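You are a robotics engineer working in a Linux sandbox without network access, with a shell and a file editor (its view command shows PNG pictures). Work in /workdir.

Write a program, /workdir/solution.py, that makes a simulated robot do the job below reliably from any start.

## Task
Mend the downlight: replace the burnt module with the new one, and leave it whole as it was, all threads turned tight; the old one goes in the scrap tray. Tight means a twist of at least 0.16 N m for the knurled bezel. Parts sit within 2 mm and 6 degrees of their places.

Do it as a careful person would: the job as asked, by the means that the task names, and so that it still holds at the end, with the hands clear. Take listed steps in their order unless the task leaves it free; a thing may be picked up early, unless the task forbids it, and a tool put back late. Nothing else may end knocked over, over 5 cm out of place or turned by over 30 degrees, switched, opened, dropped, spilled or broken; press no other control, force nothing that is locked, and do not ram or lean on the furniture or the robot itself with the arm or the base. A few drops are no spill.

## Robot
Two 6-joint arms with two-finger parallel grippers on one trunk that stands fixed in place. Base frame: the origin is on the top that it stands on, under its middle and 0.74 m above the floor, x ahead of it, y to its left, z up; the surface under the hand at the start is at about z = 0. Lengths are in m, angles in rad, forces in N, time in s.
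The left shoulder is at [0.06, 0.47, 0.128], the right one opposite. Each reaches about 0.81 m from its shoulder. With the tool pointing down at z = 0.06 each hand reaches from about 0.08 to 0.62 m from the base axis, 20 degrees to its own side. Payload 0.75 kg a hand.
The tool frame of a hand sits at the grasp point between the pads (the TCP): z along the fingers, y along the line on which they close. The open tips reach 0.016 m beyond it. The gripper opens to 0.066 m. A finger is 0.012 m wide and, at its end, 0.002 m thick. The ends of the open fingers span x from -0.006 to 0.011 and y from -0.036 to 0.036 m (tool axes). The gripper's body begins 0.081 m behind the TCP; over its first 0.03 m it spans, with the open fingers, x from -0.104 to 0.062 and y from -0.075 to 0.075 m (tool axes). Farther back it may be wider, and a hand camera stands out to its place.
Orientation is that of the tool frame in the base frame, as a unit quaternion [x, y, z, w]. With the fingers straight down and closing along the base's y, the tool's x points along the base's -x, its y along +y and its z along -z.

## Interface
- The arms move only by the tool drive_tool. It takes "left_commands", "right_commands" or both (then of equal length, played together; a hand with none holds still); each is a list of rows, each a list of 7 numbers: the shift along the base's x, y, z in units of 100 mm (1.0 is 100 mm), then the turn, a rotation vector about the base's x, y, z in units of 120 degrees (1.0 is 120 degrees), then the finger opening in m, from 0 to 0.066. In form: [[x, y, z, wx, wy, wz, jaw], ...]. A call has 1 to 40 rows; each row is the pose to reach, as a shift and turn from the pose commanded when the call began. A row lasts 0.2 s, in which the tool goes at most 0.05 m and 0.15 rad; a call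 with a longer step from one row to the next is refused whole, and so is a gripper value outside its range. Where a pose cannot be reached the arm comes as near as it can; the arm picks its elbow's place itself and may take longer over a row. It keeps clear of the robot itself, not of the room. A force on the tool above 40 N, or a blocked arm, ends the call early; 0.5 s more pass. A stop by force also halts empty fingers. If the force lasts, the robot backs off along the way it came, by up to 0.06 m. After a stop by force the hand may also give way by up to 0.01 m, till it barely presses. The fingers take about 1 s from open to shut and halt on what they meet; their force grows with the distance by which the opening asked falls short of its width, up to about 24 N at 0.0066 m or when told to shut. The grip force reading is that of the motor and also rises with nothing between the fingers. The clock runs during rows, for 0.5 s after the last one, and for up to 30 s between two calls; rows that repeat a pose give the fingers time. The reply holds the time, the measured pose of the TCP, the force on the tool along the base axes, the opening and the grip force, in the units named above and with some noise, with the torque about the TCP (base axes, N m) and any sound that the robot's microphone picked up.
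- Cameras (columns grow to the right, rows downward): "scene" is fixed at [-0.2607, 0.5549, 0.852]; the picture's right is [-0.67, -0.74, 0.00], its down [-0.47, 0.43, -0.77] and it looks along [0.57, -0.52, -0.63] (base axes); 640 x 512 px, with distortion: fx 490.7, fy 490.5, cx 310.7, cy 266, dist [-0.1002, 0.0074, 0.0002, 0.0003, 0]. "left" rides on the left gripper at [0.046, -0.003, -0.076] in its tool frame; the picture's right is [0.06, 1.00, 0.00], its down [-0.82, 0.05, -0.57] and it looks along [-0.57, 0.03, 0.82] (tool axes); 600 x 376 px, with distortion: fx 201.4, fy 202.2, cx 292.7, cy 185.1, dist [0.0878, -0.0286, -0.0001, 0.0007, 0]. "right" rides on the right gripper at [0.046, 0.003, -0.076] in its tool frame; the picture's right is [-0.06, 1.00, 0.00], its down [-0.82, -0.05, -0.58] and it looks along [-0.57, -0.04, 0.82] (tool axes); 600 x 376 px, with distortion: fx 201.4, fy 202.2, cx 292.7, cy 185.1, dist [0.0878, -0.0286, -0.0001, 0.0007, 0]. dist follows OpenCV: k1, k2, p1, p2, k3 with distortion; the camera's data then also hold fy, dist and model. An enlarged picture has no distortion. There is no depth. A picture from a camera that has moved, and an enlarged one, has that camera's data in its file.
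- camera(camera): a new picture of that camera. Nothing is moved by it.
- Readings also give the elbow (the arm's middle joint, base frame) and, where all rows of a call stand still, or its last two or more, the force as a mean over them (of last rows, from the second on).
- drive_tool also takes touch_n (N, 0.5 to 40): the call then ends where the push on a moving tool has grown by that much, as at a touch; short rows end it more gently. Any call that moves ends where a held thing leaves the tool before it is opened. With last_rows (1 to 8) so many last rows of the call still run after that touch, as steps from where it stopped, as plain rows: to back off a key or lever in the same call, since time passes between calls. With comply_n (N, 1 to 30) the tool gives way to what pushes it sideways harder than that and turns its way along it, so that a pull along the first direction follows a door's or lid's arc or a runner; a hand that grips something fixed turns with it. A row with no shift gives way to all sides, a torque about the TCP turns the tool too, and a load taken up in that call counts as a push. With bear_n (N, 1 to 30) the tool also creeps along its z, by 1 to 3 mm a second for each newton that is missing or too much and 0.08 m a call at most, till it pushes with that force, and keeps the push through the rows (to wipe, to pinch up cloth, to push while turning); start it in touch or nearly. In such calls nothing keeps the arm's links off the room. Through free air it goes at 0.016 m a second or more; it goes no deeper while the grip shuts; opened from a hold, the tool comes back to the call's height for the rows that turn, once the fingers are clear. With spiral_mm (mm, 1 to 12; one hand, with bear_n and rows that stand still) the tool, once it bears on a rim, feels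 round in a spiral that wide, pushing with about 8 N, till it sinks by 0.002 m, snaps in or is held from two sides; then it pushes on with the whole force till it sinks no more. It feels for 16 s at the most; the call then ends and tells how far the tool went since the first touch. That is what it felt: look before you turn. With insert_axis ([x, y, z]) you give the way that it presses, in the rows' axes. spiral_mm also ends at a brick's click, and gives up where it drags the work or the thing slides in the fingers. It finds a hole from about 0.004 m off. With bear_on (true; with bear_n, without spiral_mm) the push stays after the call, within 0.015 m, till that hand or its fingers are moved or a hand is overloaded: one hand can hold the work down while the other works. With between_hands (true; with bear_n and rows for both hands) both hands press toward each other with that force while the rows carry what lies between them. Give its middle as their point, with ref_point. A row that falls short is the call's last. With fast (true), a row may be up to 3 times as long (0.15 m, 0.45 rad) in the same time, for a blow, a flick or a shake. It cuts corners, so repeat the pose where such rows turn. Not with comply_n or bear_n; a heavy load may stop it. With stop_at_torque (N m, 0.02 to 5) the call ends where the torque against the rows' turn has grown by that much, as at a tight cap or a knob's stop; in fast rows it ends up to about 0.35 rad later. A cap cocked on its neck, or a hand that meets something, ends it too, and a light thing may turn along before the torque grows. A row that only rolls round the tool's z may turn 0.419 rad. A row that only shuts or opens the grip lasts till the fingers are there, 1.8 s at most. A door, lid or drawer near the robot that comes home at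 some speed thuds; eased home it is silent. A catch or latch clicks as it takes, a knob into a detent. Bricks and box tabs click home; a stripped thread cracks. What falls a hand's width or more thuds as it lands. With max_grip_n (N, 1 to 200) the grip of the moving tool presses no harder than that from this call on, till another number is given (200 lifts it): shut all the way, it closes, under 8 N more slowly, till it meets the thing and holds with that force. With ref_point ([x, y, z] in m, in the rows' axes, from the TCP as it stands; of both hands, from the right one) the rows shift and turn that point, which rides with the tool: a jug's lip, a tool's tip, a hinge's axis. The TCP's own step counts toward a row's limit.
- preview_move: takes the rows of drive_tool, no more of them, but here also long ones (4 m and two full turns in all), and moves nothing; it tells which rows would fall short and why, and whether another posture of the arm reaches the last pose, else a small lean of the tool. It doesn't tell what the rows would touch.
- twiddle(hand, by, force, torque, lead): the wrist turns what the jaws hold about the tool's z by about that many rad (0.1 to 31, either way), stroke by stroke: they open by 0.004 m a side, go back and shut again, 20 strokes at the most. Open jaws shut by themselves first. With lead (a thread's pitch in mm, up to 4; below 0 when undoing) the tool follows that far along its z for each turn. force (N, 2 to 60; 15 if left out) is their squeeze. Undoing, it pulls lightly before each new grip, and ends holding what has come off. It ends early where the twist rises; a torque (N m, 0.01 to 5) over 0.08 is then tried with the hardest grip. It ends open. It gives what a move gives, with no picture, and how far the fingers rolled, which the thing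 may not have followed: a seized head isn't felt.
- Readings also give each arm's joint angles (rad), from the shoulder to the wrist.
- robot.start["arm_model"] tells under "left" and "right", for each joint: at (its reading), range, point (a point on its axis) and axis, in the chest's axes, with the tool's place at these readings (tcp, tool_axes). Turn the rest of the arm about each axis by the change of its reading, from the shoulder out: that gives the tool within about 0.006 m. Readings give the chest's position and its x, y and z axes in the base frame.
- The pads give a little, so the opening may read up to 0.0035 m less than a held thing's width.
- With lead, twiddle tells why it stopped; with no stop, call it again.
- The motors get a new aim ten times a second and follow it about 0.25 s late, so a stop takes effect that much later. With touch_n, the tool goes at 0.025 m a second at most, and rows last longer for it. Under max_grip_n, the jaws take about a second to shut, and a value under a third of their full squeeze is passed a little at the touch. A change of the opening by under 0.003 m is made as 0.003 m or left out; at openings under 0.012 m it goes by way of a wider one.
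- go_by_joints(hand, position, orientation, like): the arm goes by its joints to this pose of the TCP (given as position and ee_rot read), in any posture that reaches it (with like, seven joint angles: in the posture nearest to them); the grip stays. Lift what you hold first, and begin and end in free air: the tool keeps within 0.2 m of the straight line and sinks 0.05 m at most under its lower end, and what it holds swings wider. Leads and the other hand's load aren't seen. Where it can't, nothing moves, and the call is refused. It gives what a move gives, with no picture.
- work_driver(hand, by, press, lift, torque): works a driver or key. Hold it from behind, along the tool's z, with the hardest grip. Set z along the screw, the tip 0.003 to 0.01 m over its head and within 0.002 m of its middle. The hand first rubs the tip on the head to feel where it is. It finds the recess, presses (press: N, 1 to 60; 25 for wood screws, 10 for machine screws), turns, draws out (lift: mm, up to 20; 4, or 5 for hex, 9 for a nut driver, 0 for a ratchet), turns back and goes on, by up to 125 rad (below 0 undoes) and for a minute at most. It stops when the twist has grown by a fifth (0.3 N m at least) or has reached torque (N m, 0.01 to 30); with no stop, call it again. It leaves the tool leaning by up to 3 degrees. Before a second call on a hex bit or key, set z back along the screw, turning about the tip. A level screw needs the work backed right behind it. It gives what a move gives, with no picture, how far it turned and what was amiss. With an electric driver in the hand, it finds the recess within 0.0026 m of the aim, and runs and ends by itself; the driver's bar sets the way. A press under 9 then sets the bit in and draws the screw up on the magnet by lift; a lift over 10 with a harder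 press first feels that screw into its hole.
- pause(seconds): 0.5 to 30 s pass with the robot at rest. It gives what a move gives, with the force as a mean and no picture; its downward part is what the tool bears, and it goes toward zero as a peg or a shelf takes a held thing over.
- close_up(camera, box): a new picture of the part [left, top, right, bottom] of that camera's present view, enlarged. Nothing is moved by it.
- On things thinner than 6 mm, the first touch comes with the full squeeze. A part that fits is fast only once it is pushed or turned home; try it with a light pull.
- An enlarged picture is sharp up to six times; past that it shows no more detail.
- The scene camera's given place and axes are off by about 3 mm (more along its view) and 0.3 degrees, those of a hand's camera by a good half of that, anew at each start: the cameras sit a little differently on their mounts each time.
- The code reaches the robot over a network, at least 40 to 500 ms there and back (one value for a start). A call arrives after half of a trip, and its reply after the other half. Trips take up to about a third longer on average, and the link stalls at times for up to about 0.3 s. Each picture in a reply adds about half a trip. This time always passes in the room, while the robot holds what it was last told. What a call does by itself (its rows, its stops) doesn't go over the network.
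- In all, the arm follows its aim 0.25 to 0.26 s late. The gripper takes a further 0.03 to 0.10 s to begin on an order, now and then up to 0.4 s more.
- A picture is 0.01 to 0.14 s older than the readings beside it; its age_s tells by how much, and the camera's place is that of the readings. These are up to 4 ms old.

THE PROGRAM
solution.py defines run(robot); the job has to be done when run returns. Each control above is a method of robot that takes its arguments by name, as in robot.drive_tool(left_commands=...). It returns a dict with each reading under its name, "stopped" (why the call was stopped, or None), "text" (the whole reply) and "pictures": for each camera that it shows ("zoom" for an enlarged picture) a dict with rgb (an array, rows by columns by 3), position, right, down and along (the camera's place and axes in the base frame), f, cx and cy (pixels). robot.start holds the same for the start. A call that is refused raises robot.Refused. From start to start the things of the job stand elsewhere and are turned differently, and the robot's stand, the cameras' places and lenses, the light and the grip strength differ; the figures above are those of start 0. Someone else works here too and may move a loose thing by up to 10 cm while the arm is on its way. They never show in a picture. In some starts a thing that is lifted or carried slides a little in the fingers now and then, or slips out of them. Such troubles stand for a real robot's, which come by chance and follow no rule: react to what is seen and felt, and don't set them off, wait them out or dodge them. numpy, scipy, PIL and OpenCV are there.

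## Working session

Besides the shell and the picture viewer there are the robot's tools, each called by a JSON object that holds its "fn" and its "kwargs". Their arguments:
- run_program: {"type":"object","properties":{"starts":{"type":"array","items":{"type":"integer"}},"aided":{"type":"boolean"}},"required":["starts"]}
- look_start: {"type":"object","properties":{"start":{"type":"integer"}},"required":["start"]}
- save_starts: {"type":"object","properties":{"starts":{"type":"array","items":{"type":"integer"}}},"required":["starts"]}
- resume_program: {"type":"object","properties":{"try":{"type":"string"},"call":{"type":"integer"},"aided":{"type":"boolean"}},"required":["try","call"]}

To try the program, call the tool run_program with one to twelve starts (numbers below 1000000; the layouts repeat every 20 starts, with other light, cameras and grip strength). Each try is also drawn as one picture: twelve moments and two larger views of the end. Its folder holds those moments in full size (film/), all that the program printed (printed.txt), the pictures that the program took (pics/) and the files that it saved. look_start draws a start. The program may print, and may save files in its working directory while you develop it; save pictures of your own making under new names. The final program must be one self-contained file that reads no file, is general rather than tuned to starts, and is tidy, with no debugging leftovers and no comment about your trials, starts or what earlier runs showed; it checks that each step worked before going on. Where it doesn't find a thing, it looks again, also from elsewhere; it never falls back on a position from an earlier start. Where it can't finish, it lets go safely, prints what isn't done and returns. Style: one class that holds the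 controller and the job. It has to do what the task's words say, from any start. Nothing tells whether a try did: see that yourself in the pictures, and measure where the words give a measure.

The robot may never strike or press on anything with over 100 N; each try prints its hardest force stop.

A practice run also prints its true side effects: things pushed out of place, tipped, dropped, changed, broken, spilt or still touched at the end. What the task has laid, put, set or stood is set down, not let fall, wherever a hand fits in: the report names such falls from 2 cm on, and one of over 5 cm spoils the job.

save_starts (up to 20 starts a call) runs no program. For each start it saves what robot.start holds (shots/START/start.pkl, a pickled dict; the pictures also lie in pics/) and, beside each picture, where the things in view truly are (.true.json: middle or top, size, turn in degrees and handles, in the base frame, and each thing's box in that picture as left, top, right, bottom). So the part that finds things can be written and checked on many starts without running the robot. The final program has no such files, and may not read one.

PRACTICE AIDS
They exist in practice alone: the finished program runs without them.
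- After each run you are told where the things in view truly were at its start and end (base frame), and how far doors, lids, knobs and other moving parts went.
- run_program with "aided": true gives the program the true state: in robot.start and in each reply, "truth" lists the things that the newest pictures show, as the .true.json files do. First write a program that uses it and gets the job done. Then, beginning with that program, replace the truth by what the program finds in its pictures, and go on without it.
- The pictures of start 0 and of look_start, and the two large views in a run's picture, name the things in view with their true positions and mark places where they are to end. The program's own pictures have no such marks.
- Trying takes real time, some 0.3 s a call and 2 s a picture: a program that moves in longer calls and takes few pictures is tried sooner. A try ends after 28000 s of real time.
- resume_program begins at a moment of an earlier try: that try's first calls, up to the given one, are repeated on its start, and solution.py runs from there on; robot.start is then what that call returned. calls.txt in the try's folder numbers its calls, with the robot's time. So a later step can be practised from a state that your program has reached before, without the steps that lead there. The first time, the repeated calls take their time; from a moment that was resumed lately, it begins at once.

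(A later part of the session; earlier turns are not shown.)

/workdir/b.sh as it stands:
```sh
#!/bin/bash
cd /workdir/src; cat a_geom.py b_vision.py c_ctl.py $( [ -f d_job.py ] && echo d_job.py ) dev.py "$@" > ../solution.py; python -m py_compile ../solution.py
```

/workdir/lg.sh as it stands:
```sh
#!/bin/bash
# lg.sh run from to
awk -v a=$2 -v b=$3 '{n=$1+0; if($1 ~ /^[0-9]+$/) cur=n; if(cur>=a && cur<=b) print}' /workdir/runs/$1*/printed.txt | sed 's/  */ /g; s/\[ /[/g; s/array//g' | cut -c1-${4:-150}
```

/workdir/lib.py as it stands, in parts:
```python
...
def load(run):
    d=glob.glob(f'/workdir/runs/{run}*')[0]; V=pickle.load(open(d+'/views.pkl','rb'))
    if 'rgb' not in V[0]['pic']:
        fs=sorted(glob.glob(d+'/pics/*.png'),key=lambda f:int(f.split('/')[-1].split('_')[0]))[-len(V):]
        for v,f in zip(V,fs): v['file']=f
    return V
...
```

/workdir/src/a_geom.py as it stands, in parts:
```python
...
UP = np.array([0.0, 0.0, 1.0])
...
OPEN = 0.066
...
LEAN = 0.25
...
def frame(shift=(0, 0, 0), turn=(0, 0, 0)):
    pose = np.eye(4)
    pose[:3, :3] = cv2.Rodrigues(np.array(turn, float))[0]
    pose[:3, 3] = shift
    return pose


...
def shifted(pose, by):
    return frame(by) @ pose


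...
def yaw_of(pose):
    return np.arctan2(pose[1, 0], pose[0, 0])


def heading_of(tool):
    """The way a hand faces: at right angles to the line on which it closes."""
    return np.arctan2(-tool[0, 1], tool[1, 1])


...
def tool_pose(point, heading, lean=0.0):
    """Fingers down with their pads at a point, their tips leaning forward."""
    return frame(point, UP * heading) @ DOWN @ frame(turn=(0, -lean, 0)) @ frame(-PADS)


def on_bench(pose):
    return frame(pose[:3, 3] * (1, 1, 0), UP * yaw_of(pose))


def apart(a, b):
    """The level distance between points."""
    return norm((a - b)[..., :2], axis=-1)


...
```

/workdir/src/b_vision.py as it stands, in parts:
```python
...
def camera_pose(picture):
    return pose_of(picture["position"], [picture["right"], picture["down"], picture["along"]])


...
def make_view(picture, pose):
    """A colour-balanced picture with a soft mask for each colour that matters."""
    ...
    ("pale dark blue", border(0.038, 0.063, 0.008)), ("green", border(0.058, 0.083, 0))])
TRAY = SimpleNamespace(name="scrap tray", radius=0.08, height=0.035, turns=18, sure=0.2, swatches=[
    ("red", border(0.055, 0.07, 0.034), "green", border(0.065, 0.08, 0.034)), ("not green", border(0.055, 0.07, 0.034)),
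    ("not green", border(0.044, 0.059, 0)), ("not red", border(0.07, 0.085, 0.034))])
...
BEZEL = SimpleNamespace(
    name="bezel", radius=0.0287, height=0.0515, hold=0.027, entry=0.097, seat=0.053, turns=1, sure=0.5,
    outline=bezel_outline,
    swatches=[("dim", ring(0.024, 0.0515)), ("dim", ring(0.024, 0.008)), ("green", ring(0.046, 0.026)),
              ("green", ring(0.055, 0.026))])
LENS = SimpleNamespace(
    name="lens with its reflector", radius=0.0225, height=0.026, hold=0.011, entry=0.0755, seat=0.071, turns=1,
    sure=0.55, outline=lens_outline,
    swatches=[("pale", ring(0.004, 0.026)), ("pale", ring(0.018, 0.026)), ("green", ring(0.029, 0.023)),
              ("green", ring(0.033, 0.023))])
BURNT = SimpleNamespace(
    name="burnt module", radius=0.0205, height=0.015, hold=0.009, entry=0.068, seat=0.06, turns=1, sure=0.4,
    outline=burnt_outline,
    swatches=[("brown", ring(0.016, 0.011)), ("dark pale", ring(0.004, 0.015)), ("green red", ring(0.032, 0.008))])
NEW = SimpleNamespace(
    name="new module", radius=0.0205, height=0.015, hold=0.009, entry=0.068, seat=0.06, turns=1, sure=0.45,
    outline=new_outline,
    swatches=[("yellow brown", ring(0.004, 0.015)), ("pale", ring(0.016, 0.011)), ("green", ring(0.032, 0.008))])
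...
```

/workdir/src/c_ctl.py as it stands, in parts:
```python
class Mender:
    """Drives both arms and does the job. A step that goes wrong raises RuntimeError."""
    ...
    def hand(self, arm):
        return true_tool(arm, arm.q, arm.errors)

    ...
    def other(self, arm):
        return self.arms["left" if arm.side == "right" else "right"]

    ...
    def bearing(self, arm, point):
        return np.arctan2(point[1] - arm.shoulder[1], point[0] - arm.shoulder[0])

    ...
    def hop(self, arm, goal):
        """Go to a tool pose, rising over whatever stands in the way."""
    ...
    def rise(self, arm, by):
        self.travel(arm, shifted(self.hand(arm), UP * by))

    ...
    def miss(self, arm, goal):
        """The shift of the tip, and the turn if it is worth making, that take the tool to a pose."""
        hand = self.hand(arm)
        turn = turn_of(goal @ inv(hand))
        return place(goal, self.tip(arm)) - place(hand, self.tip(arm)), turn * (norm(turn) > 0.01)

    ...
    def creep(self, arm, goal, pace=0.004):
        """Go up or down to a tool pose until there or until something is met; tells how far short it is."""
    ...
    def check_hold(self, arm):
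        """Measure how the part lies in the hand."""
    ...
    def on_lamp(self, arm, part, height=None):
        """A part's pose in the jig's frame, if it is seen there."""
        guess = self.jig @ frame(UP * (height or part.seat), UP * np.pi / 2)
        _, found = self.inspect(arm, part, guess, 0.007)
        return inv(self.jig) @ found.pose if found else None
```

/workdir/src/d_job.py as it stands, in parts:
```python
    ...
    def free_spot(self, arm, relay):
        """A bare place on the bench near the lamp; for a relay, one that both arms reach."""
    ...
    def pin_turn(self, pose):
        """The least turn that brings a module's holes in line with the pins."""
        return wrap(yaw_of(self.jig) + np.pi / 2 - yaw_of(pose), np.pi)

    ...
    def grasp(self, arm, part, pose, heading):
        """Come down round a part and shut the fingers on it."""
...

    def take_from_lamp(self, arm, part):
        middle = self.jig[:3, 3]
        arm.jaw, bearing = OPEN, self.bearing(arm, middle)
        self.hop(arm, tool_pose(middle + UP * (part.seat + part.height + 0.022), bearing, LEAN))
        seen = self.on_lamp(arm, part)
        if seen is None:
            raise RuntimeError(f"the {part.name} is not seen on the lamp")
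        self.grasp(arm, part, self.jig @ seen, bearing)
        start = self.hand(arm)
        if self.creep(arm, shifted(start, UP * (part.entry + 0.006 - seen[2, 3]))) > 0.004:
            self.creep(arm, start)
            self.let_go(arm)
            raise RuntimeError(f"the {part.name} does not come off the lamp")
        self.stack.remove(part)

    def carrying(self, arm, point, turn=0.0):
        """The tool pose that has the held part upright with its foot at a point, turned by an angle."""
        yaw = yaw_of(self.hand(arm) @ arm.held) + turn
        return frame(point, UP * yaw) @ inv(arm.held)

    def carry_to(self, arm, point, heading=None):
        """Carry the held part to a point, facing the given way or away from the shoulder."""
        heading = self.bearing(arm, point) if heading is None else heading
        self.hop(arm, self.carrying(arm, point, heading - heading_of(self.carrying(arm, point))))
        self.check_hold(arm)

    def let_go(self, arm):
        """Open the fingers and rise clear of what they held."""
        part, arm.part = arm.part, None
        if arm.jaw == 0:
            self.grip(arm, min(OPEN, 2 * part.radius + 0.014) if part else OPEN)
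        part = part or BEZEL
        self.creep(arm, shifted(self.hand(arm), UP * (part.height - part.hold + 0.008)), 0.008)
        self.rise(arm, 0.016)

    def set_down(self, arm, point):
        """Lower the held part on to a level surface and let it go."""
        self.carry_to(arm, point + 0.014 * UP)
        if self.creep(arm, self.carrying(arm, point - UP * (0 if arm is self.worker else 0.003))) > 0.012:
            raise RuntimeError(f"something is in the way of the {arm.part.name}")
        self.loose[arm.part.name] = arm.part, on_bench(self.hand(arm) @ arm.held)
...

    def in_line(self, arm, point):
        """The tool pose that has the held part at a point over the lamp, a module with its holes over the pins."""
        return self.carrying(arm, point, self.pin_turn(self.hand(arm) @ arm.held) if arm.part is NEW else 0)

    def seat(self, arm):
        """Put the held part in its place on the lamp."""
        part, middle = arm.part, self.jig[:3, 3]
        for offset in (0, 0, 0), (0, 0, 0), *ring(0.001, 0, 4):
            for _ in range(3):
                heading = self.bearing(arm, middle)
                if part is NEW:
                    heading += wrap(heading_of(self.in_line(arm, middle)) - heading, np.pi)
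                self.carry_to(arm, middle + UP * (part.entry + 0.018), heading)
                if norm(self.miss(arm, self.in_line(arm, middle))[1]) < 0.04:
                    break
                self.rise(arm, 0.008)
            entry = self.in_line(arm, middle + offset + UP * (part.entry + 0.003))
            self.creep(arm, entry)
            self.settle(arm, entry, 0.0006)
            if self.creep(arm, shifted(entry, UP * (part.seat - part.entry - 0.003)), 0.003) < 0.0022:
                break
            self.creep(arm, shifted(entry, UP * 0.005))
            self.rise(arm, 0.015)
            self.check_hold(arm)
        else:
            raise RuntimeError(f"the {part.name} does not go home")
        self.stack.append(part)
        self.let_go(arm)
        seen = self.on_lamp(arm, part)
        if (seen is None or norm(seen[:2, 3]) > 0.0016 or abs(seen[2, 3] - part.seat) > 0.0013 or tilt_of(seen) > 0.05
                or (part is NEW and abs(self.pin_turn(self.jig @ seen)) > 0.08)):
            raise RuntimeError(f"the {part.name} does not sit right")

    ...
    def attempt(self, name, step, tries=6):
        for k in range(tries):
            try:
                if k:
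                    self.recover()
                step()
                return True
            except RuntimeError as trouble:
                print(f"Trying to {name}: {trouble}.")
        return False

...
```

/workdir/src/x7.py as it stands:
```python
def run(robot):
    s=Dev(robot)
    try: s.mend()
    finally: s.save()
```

```bash
cd /workdir; cat lib.py; cat an26.py; cat an29.py
```

```text
import pickle,sys,glob,json
exec(open('/workdir/src/a_geom.py').read()); exec(open('/workdir/src/b_vision.py').read())
from PIL import Image, ImageDraw
np.set_printoptions(precision=2, suppress=True, linewidth=170)
def load(run):
    d=glob.glob(f'/workdir/runs/{run}*')[0]; V=pickle.load(open(d+'/views.pkl','rb'))
    if 'rgb' not in V[0]['pic']:
        fs=sorted(glob.glob(d+'/pics/*.png'),key=lambda f:int(f.split('/')[-1].split('_')[0]))[-len(V):]
        for v,f in zip(V,fs): v['file']=f
    return V
def vw(v):
    return make_view(v['pic'] if 'rgb' in v['pic'] else {**v['pic'],'rgb':np.array(Image.open(v['file']).convert('RGB'))},v['pose'])
def overlay(view,pose,outline,reach=3,sc=2,im=None):
    im=im or Image.fromarray(np.clip(view.image,0,255).astype(np.uint8)).resize(tuple(sc*np.array(view.light.shape[::-1])),Image.BICUBIC); d=ImageDraw.Draw(im)
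    seen=inv(view.pose)@pose
    pts,pix,nor,w=match_edges(view,seen,outline,reach); p0=project(view.lens,place(seen,pts)) if len(pts) else []
    for a,b,ww in zip(p0,pix,w):
        a=(a+.5)*sc; ok=ww>.3 and norm(a/sc-.5-b)<1.2
        d.ellipse([a[0]-1.5,a[1]-1.5,a[0]+1.5,a[1]+1.5],fill=(0,255,255) if ok else (255,0,255) if ww>.3 else (255,0,0))
    return im
def montage(ims,out,cols=3,sc=.5):
    w=int(max(i.width for i in ims)*sc);h=int(max(i.height for i in ims)*sc)
    M=Image.new('RGB',(w*cols,h*((len(ims)+cols-1)//cols)))
    for k,i in enumerate(ims): M.paste(i.resize((int(i.width*sc),int(i.height*sc)),Image.LANCZOS),((k%cols)*w,(k//cols)*h))
    M.save(out)
def ortho(view,centre,z,half=.03,res=1e-4):
    g=np.arange(-half,half,res); X,Y=np.meshgrid(g,-g)
    P=np.stack([X+centre[0],Y+centre[1],X*0+z],-1)
    return sample(view.image,project(view.lens,place(inv(view.pose),P)))
from scipy.optimize import least_squares
def bundle(views,poses,make,P,free,rounds=(6,4,3,3),sp=(.001,)*3+(.01,)*3,tag=''):
    """make(P)->outline; P dict in mm"""
    P=dict(P); X=np.zeros((len(views),6)); sp=np.array(sp)
    for i,(v,p) in enumerate(zip(views,poses)):
        X[i]=twist_of(inv(p)@fit(v,p,make(P),sp*3,reaches=(14,8,5)).pose)
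    for reach in rounds:
        obs=[]
        for i,(v,p) in enumerate(zip(views,poses)):
            seen=inv(v.pose)@p@frame(X[i,:3],X[i,3:]); eye=inv(seen)[:3,3]; O=make(P)(eye)
            D={k:make({**P,k:P[k]+1e-4})(eye) for k in free}
            for j,e in enumerate(O):
                pts,pix,nor,w=match_edges(v,seen,lambda _:[e],reach)
                if not len(pts): continue
                idx=[norm(e[0][0]-q,axis=1).argmin() for q in pts]
                d=np.stack([(D[k][j][0][0][idx]-pts)/1e-4 if len(D[k][j][0][0])==len(e[0][0]) else 0*pts for k in free],-1)
                obs.append((i,j,pts,pix,nor,w,d))
        def res(x,split=False):
            dp=x[:len(free)]; Y=x[len(free):].reshape(-1,6)*sp; R=[]
            for i,j,pts,pix,nor,w,d in obs:
                seen=inv(views[i].pose)@poses[i]@frame(Y[i,:3],Y[i,3:])
                R.append(((project(views[i].lens,place(seen,pts+d@dp))-pix)*nor).sum(1)*(1 if split else np.sqrt(w)))
            return R if split else np.concatenate(R+[.3*x[len(free):],dp*.3])
        x=least_squares(res,np.r_[np.zeros(len(free)),(X/sp).ravel()],loss='cauchy',f_scale=.5).x
        for k,d in zip(free,x): P[k]+=d
        X=x[len(free):].reshape(-1,6)*sp
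    R=res(x,True); print(tag,{k:round(float(P[k]),2) for k in free})
    for j in sorted({o[1] for o in obs}):
        r=np.concatenate([r for r,o in zip(R,obs) if o[1]==j]); w=np.concatenate([o[5] for o in obs if o[1]==j]); g=(np.abs(r)<1.2)&(w>.3)
        print('  edge',j,'n',len(r),'good %.2f rms %.2f mean %.2f'%(g.mean(),np.sqrt((r[g]**2).mean()),r[g].mean()))
    print(X*1e3)
    return P,[p@frame(x[:3],x[3:]) for p,x in zip(poses,X)]
from lib import *
import time
for k in range(20):
    S=pickle.load(open(f'shots/{k}/start.pkl','rb')); T={}
    for f in glob.glob(f'shots/{k}/pics/*.true.json'):
        for t in json.load(open(f))['things']:
            if 'centre' in t: T[t['name']]=t
    out=f'{k:2d}'
    for th,n in ((LAMP,'knurled bezel'),(TRAY,'scrap tray'),(NEW,'new module'),(LENS,None),(BURNT,None),(BEZEL,None)):
        out+=' |'+th.name[:4]
        for c in ('scene','left','right'):
            v=make_view(S['pictures'][c],camera_pose(S['pictures'][c])); t0=time.time(); sc,p=search(v,th)
            out+=' %.2f'%sc+('' if not n else '    ' if p is None else '/%3.0f'%(1e3*norm(p[:2,3]-T[n]['centre'][:2])))
    print(out)
from lib import *
import time
for k in range(20):
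    S=pickle.load(open(f'shots/{k}/start.pkl','rb')); T={}
    for f in glob.glob(f'shots/{k}/pics/*.true.json'):
        for t in json.load(open(f))['things']:
            if 'centre' in t: T[t['name']]=t
    out=f'{k:2d}'
    for th,n in ((TRAY,'scrap tray'),):
        out+=' |'+th.name[:4]
        for c in ('scene','left','right'):
            v=make_view(S['pictures'][c],camera_pose(S['pictures'][c])); t0=time.time(); sc,p=search(v,th)
            out+=' %.2f'%sc+('' if not n else '    ' if p is None else '/%3.0f'%(1e3*norm(p[:2,3]-T[n]['centre'][:2])))
    print(out)
```

```bash
cd /workdir; ./lg.sh 025_start21 212 247 160; ls runs/025_start21; cat runs/025_start21/*.txt | grep -v '^ *[0-9]' | grep -v '^gAS' | head -40 | cut -c1-250
```

```text
212 270 travel err [-1.3 -1.9 -2.5] r [-1.4 -2.1 92.2] tilt [0.3 0.8] q6 -0.31 F [-2.6, -2.3, -0.4] M [-0.04, -0.05, -0.03] w 0.0394
213 270 inspect new module share 0.89 n 226 at [-1.58 -1.34 83.41] tilt [0.32 0.69] yaw 90.3 d [-0.15 0.81 -0.03]
213 270 CREEP right 
214 271 . -4.0 r [1.6 0.1 80.5] tilt [-0.1 -0.1] q6 -0.33 F [-0.2, 0.4, 0.7] M [-0.02, 0.0, -0.05] w 0.0394
215 272 . -4.0 r [1.3 -0.4 76.5] tilt [-0.1 -0.4] q6 -0.33 F [0.4, -0.7, 1.1] M [-0.02, 0.03, 0.03] w 0.0394
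216 272 . -4.0 r [-0.7 0.4 71.7] tilt [-0.1 -0.4] q6 -0.33 F [0.5, 0.2, 2.4] M [-0.08, 0.01, 0.04] w 0.0394
216 272 SETTLE right 0.0006
217 273 . -0.0 r [-0.9 -1.3 70.6] tilt [0.4 0.2] q6 -0.33 F [-2.0, -2.7, -0.6] M [-0.01, -0.03, -0.07] w 0.0394
218 274 . 0.0 r [0.3 0.1 71.1] tilt [0.4 0.2] q6 -0.33 F [-2.5, -2.0, -0.6] M [0.02, 0.0, -0.02] w 0.0394
218 274 CREEP right 0.003
219 275 . -3.0 r [0.8 0.2 68.7] tilt [0.1 -0.2] q6 -0.33 F [1.4, 1.1, 0.9] M [-0.07, 0.02, 0.0] w 0.0394
220 276 . -3.0 r [0.5 0.9 66.5] tilt [-0.2 -0.3] q6 -0.33 F [-0.2, -0.8, 4.8] M [-0.14, 0.05, -0.01] w 0.0394
221 276 . -3.0 r [1. 1.4 66.4] tilt [-0.5 -0.6] q6 -0.33 F [0.7, -0.3, 10.2] M [-0.15, 0.05, 0.01] w 0.0394
221 276 CREEP right 
222 277 . 4.0 r [-0.8 -2.5 66.2] tilt [0.4 0.2] q6 -0.33 F [-1.4, -0.3, -0.7] M [0.06, -0.02, -0.06] w 0.0394
223 278 . 4.0 r [-1.4 0.5 70.5] tilt [0.5 0.2] q6 -0.33 F [-2.0, -2.7, -0.8] M [0.06, -0.03, 0.06] w 0.0394
224 279 . 4.0 r [0.2 -0.4 74.4] tilt [0.7 0.5] q6 -0.33 F [-1.7, -1.5, -0.7] M [0.0, 0.02, -0.05] w 0.0394
225 280 . 1.6 r [1. -0.3 74.5] tilt [0.5 0.4] q6 -0.33 F [3.4, 1.8, -1.2] M [-0.02, 0.0, 0.03] w 0.0394
226 281 . 1.5 r [-1. 1.2 75.9] tilt [0.1 0.7] q6 -0.31 F [1.9, 2.2, -0.1] M [0.03, 0.04, 0.05] w 0.0394
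227 281 travel err [-0.8 -0.6 0.2] r [-1.7 0.7 99.9] tilt [-0.2 0.3] q6 -0.30 F [-0.2, 0.3, -1.6] M [0.04, -0.07, 0.01] w 0.0394
228 281 inspect new module share 0.85 n 217 at [-2.06 1.36 91.29] tilt [0.38 1.05] yaw 89.8 d [-0.38 0.72 0.21]
229 282 travel err [1.7 -1.3 0.1] r [1.7 -1.3 94.9] tilt [0. 0.1] q6 -0.34 F [1.9, 3.8, -1.2] M [-0.03, 0.05, -0.01] w 0.0394
230 282 inspect new module share 0.83 n 210 at [1.12 -0.35 86.36] tilt [0.05 -0.07] yaw 90.2 d [-0.6 0.93 0.28]
230 282 CREEP right 
231 283 . -4.0 r [1.1 -1. 82.6] tilt [-0.3 -0.2] q6 -0.34 F [2.0, 1.9, 0.9] M [-0.03, 0.04, 0.04] w 0.0394
232 284 . -4.0 r [-0.5 0.4 79.1] tilt [-0.6 -0.7] q6 -0.34 F [1.0, 2.3, 0.8] M [-0.01, 0.03, 0.04] w 0.0394
233 285 . -4.0 r [-1.2 -0.5 75.1] tilt [0.1 0. ] q6 -0.34 F [-3.6, -2.3, -0.8] M [0.0, -0.05, -0.05] w 0.0394
234 286 . -4.0 r [2.2 1.1 73.1] tilt [-0.6 -0.4] q6 -0.34 F [0.1, 0.8, 1.6] M [-0.06, 0.03, -0.02] w 0.0394
235 287 . -2.1 r [0.5 -0.7 71.5] tilt [-0.1 -0. ] q6 -0.33 F [0.5, 0.4, 1.0] M [0.03, -0.02, 0.0] w 0.0394
235 287 SETTLE right 0.0006
236 288 . -0.0 r [-0.7 -0.3 69.7] tilt [0. 0.2] q6 -0.32 F [0.3, -0.6, -0.2] M [-0.03, 0.03, 0.06] w 0.0394
237 288 . 0.0 r [-1.1 -0.4 69.3] tilt [0.5 0.6] q6 -0.32 F [-1.7, -1.7, -0.5] M [0.02, -0.01, 0.02] w 0.0394
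238 289 . 1.0 r [0.5 -0. 70.6] tilt [0.3 0.4] q6 -0.33 F [-1.7, -0.3, -0.7] M [-0.04, 0.02, -0.04] w 0.0394
238 289 CREEP right 0.003
239 290 . -3.0 r [1. -0. 67.5] tilt [-0.1 0.1] q6 -0.33 F [1.7, 0.8, -0.2] M [-0.06, 0.01, -0.02] w 0.0394
240 291 . -3.0 r [0.7 -0.7 64.9] tilt [-0.3 -0. ] q6 -0.33 F [1.3, -0.3, 2.1] M [-0.07, 0.06, 0.02] w 0.0394
241 292 . -3.0 r [0.5 -1. 62.4] tilt [-0.4 -0.1] q6 -0.33 F [0.9, -1.4, 1.6] M [-0.09, 0.02, 0.0] w 0.0394
242 292 . -2.4 r [0.5 -1. 60.8] tilt [-0.4 0. ] q6 -0.33 F [0.0, -1.7, 2.5] M [-0.06, 0.04, 0.04] w 0.0394
242 292 LET_GO right
243 293 grip r [-1.8 1.5 68.4] tilt [8.6 13.2] q6 -0.33 F [-0.1, -0.4, 0.2] M [0.02, 0.04, -0.01] w 0.0554
243 293 CREEP right 0.008
244 294 . 8.0 r [-2.3 1.9 76.6] tilt [7.6 12.4] q6 -0.33 F [-1.7, -0.7, -1.4] M [0.08, 0.02, -0.05] w 0.0554
245 295 . 5.8 r [-0.9 1.6 81.5] tilt [8.3 12.7] q6 -0.33 F [2.2, 2.7, -0.1] M [-0.02, 0.04, 0.03] w 0.0554
246 296 travel err [0.8 -0.2 0.5] r [-0.1 1.4 98. ] tilt [8.6 12.8] q6 -0.32 F [0.4, -0.5, -1.8] M [0.05, 0.02, 0.03] w 0.0554
247 296 inspect new module share 0.87 n 223 at [0.11 -0.38 60.77] tilt [0.2 0.22] yaw 89.9 d [0.11 -0.38 0.77]
247 296 MARK s7 call 247
247 296 BRING lens with its reflector lamp
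247 296 REST left
247 296 TAKE_FROM_BENCH right lens with its reflector
247 296 APPROACH right lens with its reflector
calls.txt
film
film.png
log.pkl
mark_s1.txt
mark_s10.txt
mark_s11.txt
mark_s2.txt
mark_s3.txt
mark_s4.txt
mark_s5.txt
mark_s6.txt
mark_s7.txt
mark_s8.txt
mark_s9.txt
pics
printed.txt
solution.py
views.pkl
The bezel is down and holds a twist of over 0.24 N m.
The downlight is mended.
```

```bash
cd /workdir; ./lg.sh 025_start21 260 372 140 | grep -v ' \. ' | head -230
```

```text
260 308 inspect lens with its reflector share 0.78 n 248 at [0.47 -1.39 91.25] tilt [0.19 0.42] yaw 92.7 d [-0. 0.92 -0.07]
260 308 CREEP right 
264 312 SETTLE right 0.0006
268 315 CREEP right 0.003
270 317 LET_GO right
271 318 grip r [-1.7 -2. 80.6] tilt [9.8 10.1] q6 -0.05 F [1.9, 1.8, 0.2] M [-0.03, 0.05, 0.04] w 0.0588
271 318 CREEP right 0.008
275 321 travel err [0.7 0.5 0.3] r [-1.4 -2.2 119.3] tilt [9.4 9.7] q6 -0.05 F [0.3, 1.2, -1.1] M [0.03, -0.05, -0.05] w 0.0588
276 321 inspect lens with its reflector share 0.81 n 258 at [-0.61 0.28 71.22] tilt [0.02 0.17] yaw 89.5 d [-0.61 0.28 0.22]
276 321 MARK s8 call 276
276 321 BRING bezel lamp
276 321 REST left
276 321 TAKE_FROM_BENCH right bezel
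276 321 APPROACH right bezel
277 323 travel err [-2.3 0.3 1. ] r [-125.8 42.4 74.5] tilt [6.9 12.9] q6 -0.03 F [0.3, -1.1, 0.6] M [0.0, 0.05, 0.0] w 0.0658
278 323 inspect bezel share 0.97 n 232 at [-124.82 42.3 -0.95] tilt [0.28 0.31] yaw 107.0 d [-1.25 0.28 -0.95]
278 323 correct True share 0.97 n 232 [0.04 -0.04 -0.06 0.02 -0.21 -0.02]
278 323 GRASP right bezel 1.0869906675302297
279 324 travel err [2.6 -1.4 0.2] r [-122.2 40.8 63.7] tilt [6.5 12.6] q6 -0.04 F [0.1, 1.0, 1.5] M [-0.05, 0.04, 0.0] w 0.0658
279 324 CREEP right 0.007
285 329 SETTLE right 0.001
287 332 grip r [-124.8 42.3 26.5] tilt [6.4 12. ] q6 -0.03 F [-0.9, -1.1, -0.1] M [-0.07, 0.05, -0.01] w 0.056
288 332 inspect bezel share 0.74 n 176 at [-124.88 43.61 -0.03] tilt [0.07 0.27] yaw 106.7 d [-0.08 1.36 -0.03]
289 333 travel err [-0.7 -1. -1.1] r [-125.9 42.2 45.3] tilt [0.4 0.5] q6 -0.03 F [-0.3, 1.1, -2.8] M [0.04, 0.01, 0.0] w 0.056
289 333 SEAT right
290 334 travel err [0.3 -0.5 0.3] r [-125.5 41.7 80.7] tilt [0.3 0.4] q6 -0.03 F [0.1, -0.1, -3.4] M [0.02, 0.03, 0.01] w 0.056
291 336 travel err [2.9 -2.9 -0.5] r [2.5 -3.4 140.9] tilt [-0.1 0.2] q6 -0.04 F [-3.3, -2.0, -1.1] M [0.02, 0.01, 0.02] w 0.056
292 336 inspect bezel share 0.74 n 177 at [2.82 -2.1 114.45] tilt [-0.08 0.16] yaw 89.3 d [-0.14 0.94 -0. ]
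292 336 CREEP right 
296 340 SETTLE right 0.0006
298 341 CREEP right 0.003
314 354 LET_GO right
315 355 grip r [-0.8 1. 79.2] tilt [10.3 10.2] q6 -0.02 F [-0.3, -0.7, 0.9] M [-0.04, 0.0, 0.05] w 0.066
315 355 CREEP right 0.008
321 360 travel err [0.4 0.2 -0.1] r [-1.3 2. 127.6] tilt [10.3 10. ] q6 -0.02 F [0.4, 0.1, -2.4] M [0.01, -0.01, 0.03] w 0.066
322 360 inspect bezel share 0.76 n 183 at [-0.46 -0.61 53.91] tilt [0.22 0.12] yaw 90.3 d [-0.46 -0.61 0.91]
322 360 MARK s9 call 322
322 360 TIGHTEN
322 360 CLASP right 0.053 -2.8
323 362 travel err [1.3 -1.5 1.2] r [1.3 -1.5 121.2] tilt [0. 0.2] q6 -0.05 F [-3.5, -1.5, -0.3] M [0.01, -0.01, -0.05] w 0.066
324 364 roll -2.75 r [1.7 -1.2 121.4] tilt [-0.1 0.1] q6 -2.79 F [-2.5, -1.5, -0.4] M [-0.05, 0.02, -0.01] w 0.066
325 364 travel err [-1. 0.2 -0.3] r [-1. 0.2 109.7] tilt [0.2 -0.2] q6 -2.84 F [0.0, 0.3, 1.3] M [-0.01, 0.03, -0.03] w 0.066
325 364 CREEP right 0.007
330 369 SETTLE right 0.001
331 370 grip r [0.3 -0.8 78.8] tilt [-0. -0.3] q6 -2.84 F [0.9, -0.6, 7.8] M [-0.12, 0.09, 0.06] w 0.0559
332 378 roll 5.60 r [0.7 -1.2 77.4] tilt [-0. -0.3] q6 2.76 F [1.3, -0.3, 4.0] M [0.21, 0.33, 0.08] w 0.0558
333 379 grip r [0.5 -0.6 77.2] tilt [-0. -0.3] q6 2.76 F [0.9, 1.1, 0.3] M [-0.02, 0.06, 0.04] w 0.0658
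334 381 roll -2.76 r [-0.2 0.3 77.1] tilt [-0.1 -0. ] q6 0.01 F [0.0, -0.4, 0.4] M [-0.01, -0.07, -0.04] w 0.0658
335 381 inspect bezel share 0.77 n 184 at [0.31 0.12 51.97] tilt [0.2 -0.04] yaw 90.1 d [0.31 0.12 -0.03]
335 381 CLASP right 0.051972437019838766 -2.8
336 384 roll -2.81 r [-0.5 0.2 76.8] tilt [-0.3 -0.2] q6 -2.80 F [0.7, 1.1, 1.0] M [0.0, 0.01, -0.03] w 0.0658
336 384 SETTLE right 0.001
338 386 grip r [0.8 -0.1 80. ] tilt [-0.3 -0.4] q6 -2.83 F [-2.5, -1.5, 1.5] M [-0.12, -0.07, -0.04] w 0.0552
339 394 roll 5.60 r [1.3 -0.5 78.8] tilt [-0.7 -0.3] q6 2.76 F [0.2, -1.4, 0.6] M [0.25, 0.45, 0.06] w 0.0552
340 395 grip r [2.4 -1.2 78.8] tilt [-0.3 -0.6] q6 2.76 F [-0.2, 0.0, -0.4] M [0.0, 0.04, 0.02] w 0.066
341 397 roll -2.76 r [2.1 -0.4 78.9] tilt [-0.2 -0.3] q6 0.02 F [-0.1, -0.9, -0.1] M [0.0, 0.02, 0.03] w 0.066
342 397 inspect bezel share 0.73 n 176 at [0.32 0.1 50.75] tilt [0.2 -0.02] yaw 90.1 d [0.32 0.1 -0.22]
342 397 CLASP right 0.05074816158404478 -2.8
343 400 roll -2.81 r [1.4 -0.5 79.3] tilt [-0.6 -0.5] q6 -2.80 F [-1.6, -1.4, 0.0] M [-0.02, 0.01, -0.03] w 0.066
343 400 SETTLE right 0.001
349 406 grip r [0. -0.7 75.8] tilt [0. 0.] q6 -2.84 F [4.0, 3.5, 0.3] M [-0.13, 0.03, -0.04] w 0.0558
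350 416 roll 5.60 r [1.1 -0.4 75.1] tilt [0.3 0.1] q6 2.75 F [5.8, 5.6, -0.4] M [-0.12, -0.12, 0.07] w 0.0553
351 417 grip r [-0.3 -1.5 75.2] tilt [-0. -0.3] q6 2.76 F [2.9, 2.2, -0.3] M [0.04, 0.03, 0.05] w 0.066
352 419 roll -2.76 r [-1.4 -2.1 75.6] tilt [-0.2 -0.3] q6 0.01 F [0.8, 1.0, -1.1] M [0.02, -0.07, -0.04] w 0.066
353 419 inspect bezel share 0.77 n 184 at [0.68 0.24 49.24] tilt [0.17 0.02] yaw 90.1 d [0.68 0.24 -0.51]
353 419 CLASP right 0.0492402434035975 -2.8
354 421 roll -2.81 r [-1.3 -1.6 76. ] tilt [-0.3 -0.3] q6 -2.80 F [0.9, 0.9, -0.7] M [0.03, 0.0, -0.04] w 0.066
354 421 SETTLE right 0.001
357 424 grip r [0.9 -0.2 76.5] tilt [0.3 -0. ] q6 -2.83 F [3.6, 2.1, -0.2] M [-0.08, 0.02, -0.01] w 0.056
358 428 >> ['stopped in row 12 (right hand): the torque grew by the amount asked; the commanded pose is now the measured one']
358 428 roll 5.60 r [1. -0.1 76. ] tilt [0.2 0.1] q6 -0.95 F [0.3, 0.4, 3.8] M [0.0, 0.13, -0.25] w 0.056
358 428 SNUG right 0.31
359 429 roll 0.05 r [1. -0.1 76. ] tilt [0.2 0.2] q6 -0.94 F [0.6, 0.7, 2.4] M [-0.04, 0.16, 0.23] w 0.056
360 430 roll 0.05 r [1. -0. 76.] tilt [0.2 0.2] q6 -0.89 F [2.0, 1.9, 2.4] M [-0.06, 0.25, 0.31] w 0.056
361 431 roll 0.05 r [1. -0. 76.] tilt [0.3 0.2] q6 -0.84 F [1.1, 1.0, 1.4] M [-0.07, 0.3, 0.32] w 0.056
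362 432 grip r [1.4 0.4 76. ] tilt [0.3 0.3] q6 -0.83 F [1.6, 1.1, 0.2] M [-0.04, 0.03, 0.04] w 0.066
363 433 roll 0.83 r [-0.1 -0.6 75.7] tilt [-0. -0.] q6 -0.00 F [-0.6, -0.9, -0.2] M [0.03, -0.01, 0.06] w 0.066
364 433 inspect bezel share 0.75 n 181 at [0.48 -0.08 48.65] tilt [0.18 0.07] yaw 90.1 d [0.48 -0.08 0.15]
364 433 LET_GO right
364 433 CREEP right 0.008
370 438 travel err [-0.3 -0.3 -1.4] r [-0.5 0.1 123.5] tilt [0. -0.] q6 0.01 F [-0.5, 0.0, -1.3] M [0.01, 0.04, -0.05] w 0.066
The bezel is down and holds a twist of over 0.24 N m.
370 438 MARK s10 call 370
370 438 WITHDRAW
370 438 REST left
370 438 REST right
371 439 travel err [0.2 0.1 0.8] r [-0.3 0.2 138.8] tilt [0. -0.] q6 0.01 F [-0.6, 0.6, -2.0] M [0.07, 0.01, -0.06] w 0.066
372 442 travel err [-3.4 0.6 2.8] r [-107.2 -317.3 262.8] tilt [1. -0.1] q6 -0.04 F [-0.7, 1.0, -1.3] M [0.0, -0.01, -0.02] w 0.066
372 442 MARK s11 call 372
The downlight is mended.
```

```bash
cd /workdir; cp -r src src_old3; python - <<'E'
import re
p='src/b_vision.py'; s=open(p).read()
s=s.replace('radius=0.08, height=0.035, turns=18, sure=0.2,','radius=0.09, height=0.035, turns=18, sure=0.17,')
open(p,'w').write(s)
p='src/d_job.py'; s=open(p).read()
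a=s.index('    def take_from_lamp'); b=s.index('    def let_go')
s=s[:a]+'''    def take_from_lamp(self, arm, part):
        middle = self.jig[:3, 3]
        arm.jaw, bearing = OPEN, self.bearing(arm, middle)
        for turn in 0, 0.5:
            self.hop(arm, tool_pose(middle + UP * (part.seat + part.height + 0.022), bearing + turn, LEAN))
            seen = self.on_lamp(arm, part)
            if seen is not None:
                break
        else:
            self.stack.remove(part)
            raise RuntimeError(f"the {part.name} is not on the lamp")
        self.grasp(arm, part, self.jig @ seen, bearing + turn)
        self.stack.remove(part)
        start = self.hand(arm)
        if self.creep(arm, shifted(start, UP * (part.entry + 0.006 - seen[2, 3]))) > 0.004:
            self.creep(arm, start)
            self.stack.append(part)
            self.let_go(arm)
            raise RuntimeError(f"the {part.name} does not come off the lamp")

    def carrying(self, arm, point, heading=None):
        """The tool pose that has the held part upright with its foot at a point, facing as it does or another way.

        The working arm keeps the new module's holes in line with the pins."""
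        pose = on_bench(self.hand(arm) @ arm.held)
        if heading is not None:
            pose = pose @ frame(turn=UP * (heading - heading_of(pose @ inv(arm.held))))
        turn = self.pin_turn(pose) if arm.part is NEW and arm is self.worker else 0
        return frame(point, UP * (yaw_of(pose) + turn)) @ inv(arm.held)

    def carry_to(self, arm, point):
        """Carry the held part to a point, and right it there if it has turned in the fingers."""
        for _ in range(3):
            self.hop(arm, self.carrying(arm, point, self.bearing(arm, point)))
            self.check_hold(arm)
            if norm(self.miss(arm, self.carrying(arm, point))[1]) < 0.04:
                return
            self.rise(arm, 0.008)

'''+s[b:]
a=s.index('    def in_line'); b=s.index('    def seat')
s=s[:a]+s[b:]
a=s.index('            for _ in range(3):\n                heading = self.bearing(arm, middle)'); b=s.index('            self.creep(arm, entry)')
s=s[:a]+'''            self.carry_to(arm, middle + UP * (part.entry + 0.018))
            entry = self.carrying(arm, middle + offset + UP * (part.entry + 0.003))
'''+s[b:]
s=s.replace('''                self.rise(arm, 0.015)
            elif arm.jaw == 0 or self.hand(arm)[2, 3] < 0.11:
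                arm.part = None
                self.let_go(arm)
''','''                self.rise(arm, 0.015)
                continue
            if arm.part:  # it may have fallen on to the lamp, so it is looked for there first
                self.stack.append(arm.part)
            if arm.jaw == 0 or self.hand(arm)[2, 3] < 0.11:
                self.let_go(arm)
''')
s=s.replace("except RuntimeError as trouble:","except (RuntimeError, ValueError, cv2.error) as trouble:")
open(p,'w').write(s)
E
./b.sh x7.py
cat > an31.py <<'E'
from lib import *
exec(open('/workdir/src/c_ctl.py').read()+open('/workdir/src/d_job.py').read())
for k in range(20):
    S=pickle.load(open(f'shots/{k}/start.pkl','rb')); T={}
    for f in glob.glob(f'shots/{k}/pics/*.true.json'):
        for t in json.load(open(f))['things']:
            if 'centre' in t: T[t['name']]=t
    m=Mender(SimpleNamespace(start=S)); v=make_view(S['pictures']['scene'],camera_pose(S['pictures']['scene']))
    m.look=lambda c:v
    P=lambda n:frame(np.array(T[n]['centre'])*(1,1,0))
    m.jig=P('knurled bezel'); m.worker=m.arms["left" if m.jig[1, 3] > -0.025 else "right"]
    m.loose={TRAY.name:(TRAY,P('scrap tray')),NEW.name:(NEW,P('new module'))}
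    out=f'{k:2d} {m.worker.side[0]} jig {m.jig[:2,3]*1e3} tray {P("scrap tray")[:2,3]*1e3} new {P("new module")[:2,3]*1e3}'
    for part,relay in((BEZEL,0),(LENS,0),(BURNT,1)):
        sp=m.free_spot(m.worker,relay); 
        out+=f' | {sp[:2]*1e3} {min(apart(sp,p[:3,3])-t.radius for t,p in m.loose.values())*1e3:.0f} r{apart(sp,m.worker.shoulder)*1e3:.0f}'+(f'/{apart(sp,m.other(m.worker).shoulder)*1e3:.0f}')
        m.loose[part.name]=part,frame(sp)
    print(out)
E
python an31.py
```

```text
 0 r jig [ 367. -150.] tray [357. 135.] new [ 236. -304.] | [ 240. -180.] 104 r341/675 | [260. -70.] 83 r447/576 | [230.  20.] 72 r519/481
 1 r jig [ 367. -150.] tray [357. 135.] new [ 266. -196.] | [250. -90.] 87 r425/591 | [ 340. -280.] 91 r338/801 | [250.  10.] 71 r516/498
 2 r jig [ 267. -100.] tray [257. 185.] new [  90. -259.] | [ 140. -130.] 118 r349/605 | [ 240. -230.] 113 r300/723 | [170. -10.] 95 r473/492
 3 r jig [317. -50.] tray [307. 235.] new [ 250. -169.] | [190. -90.] 79 r401/575 | [200.  10.] 72 r500/481 | [150.  80.] 64 r557/401
 4 r jig [317. -50.] tray [307. 235.] new [ 182. -297.] | [ 200. -110.] 167 r386/597 | [ 290. -180.] 85 r370/689 | [200.  10.] 91 r500/481
 5 r jig [ 317. -100.] tray [307. 185.] new [ 289. -261.] | [ 190. -130.] 144 r364/614 | [200. -30.] 72 r462/519 | [270.  30.] 69 r542/487
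 6 r jig [267. -50.] tray [257. 235.] new [ 221. -226.] | [ 150. -110.] 116 r371/587 | [170.  40.] 123 r522/444 | [250.  70.] 63 r572/443
 7 r jig [ 367. -150.] tray [357. 135.] new [ 389. -279.] | [ 240. -180.] 158 r342/674 | [260. -70.] 83 r447/576 | [230.  20.] 72 r519/481
 8 r jig [ 367. -100.] tray [357. 185.] new [ 429. -338.] | [ 340. -230.] 119 r369/754 | [ 240. -240.] 72 r292/732 | [250. -40.] 159 r470/544
 9 r jig [367. -50.] tray [357. 235.] new [ 338. -245.] | [240. -80.] 171 r430/579 | [ 280. -170.] 70 r372/677 | [270.  40.] 95 r552/478
10 l jig [317.  50.] tray [307. 335.] new [252. -57.] | [200. 110.] 154 r386/597 | [270. 180.] 69 r358/683 | [190.  10.] 71 r478/497
11 l jig [317.   0.] tray [307. 285.] new [138. -63.] | [220.  90.] 124 r412/583 | [150. 160.] 70 r323/637 | [170.  20.] 57 r463/502
12 l jig [367.   0.] tray [357. 285.] new [142. -62.] | [250.  60.] 142 r452/563 | [240. -40.] 72 r541/466 | [150.  80.] 73 r400/557
13 l jig [367.   0.] tray [357. 285.] new [404. -97.] | [270.  90.] 124 r434/598 | [230. -10.] 79 r509/491 | [170.  70.] 73 r415/551
14 l jig [367.   0.] tray [357. 285.] new [271.  43.] | [310. 130.] 72 r422/650 | [210. 110.] 70 r390/599 | [240. -50.] 78 r550/457
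15 l jig [317.   0.] tray [307. 285.] new [ 200. -187.] | [220.  90.] 124 r412/582 | [180. -10.] 79 r495/475 | [140. -90.] 67 r566/388
16 l jig [367.   0.] tray [357. 285.] new [449.  77.] | [270.  90.] 124 r434/598 | [230. -10.] 79 r509/490 | [170.  70.] 73 r415/551
17 l jig [367.  50.] tray [357. 335.] new [ 359. -132.] | [240.  80.] 191 r429/579 | [310. 170.] 82 r390/687 | [270. -40.] 95 r551/479
18 r jig [367. -50.] tray [357. 235.] new [ 369. -221.] | [240. -80.] 171 r429/579 | [ 290. -170.] 74 r378/680 | [270.  40.] 95 r551/479
19 r jig [367. -50.] tray [357. 235.] new [ 154. -211.] | [240. -80.] 136 r430/579 | [ 310. -170.] 85 r391/687 | [270.  40.] 95 r552/478
```

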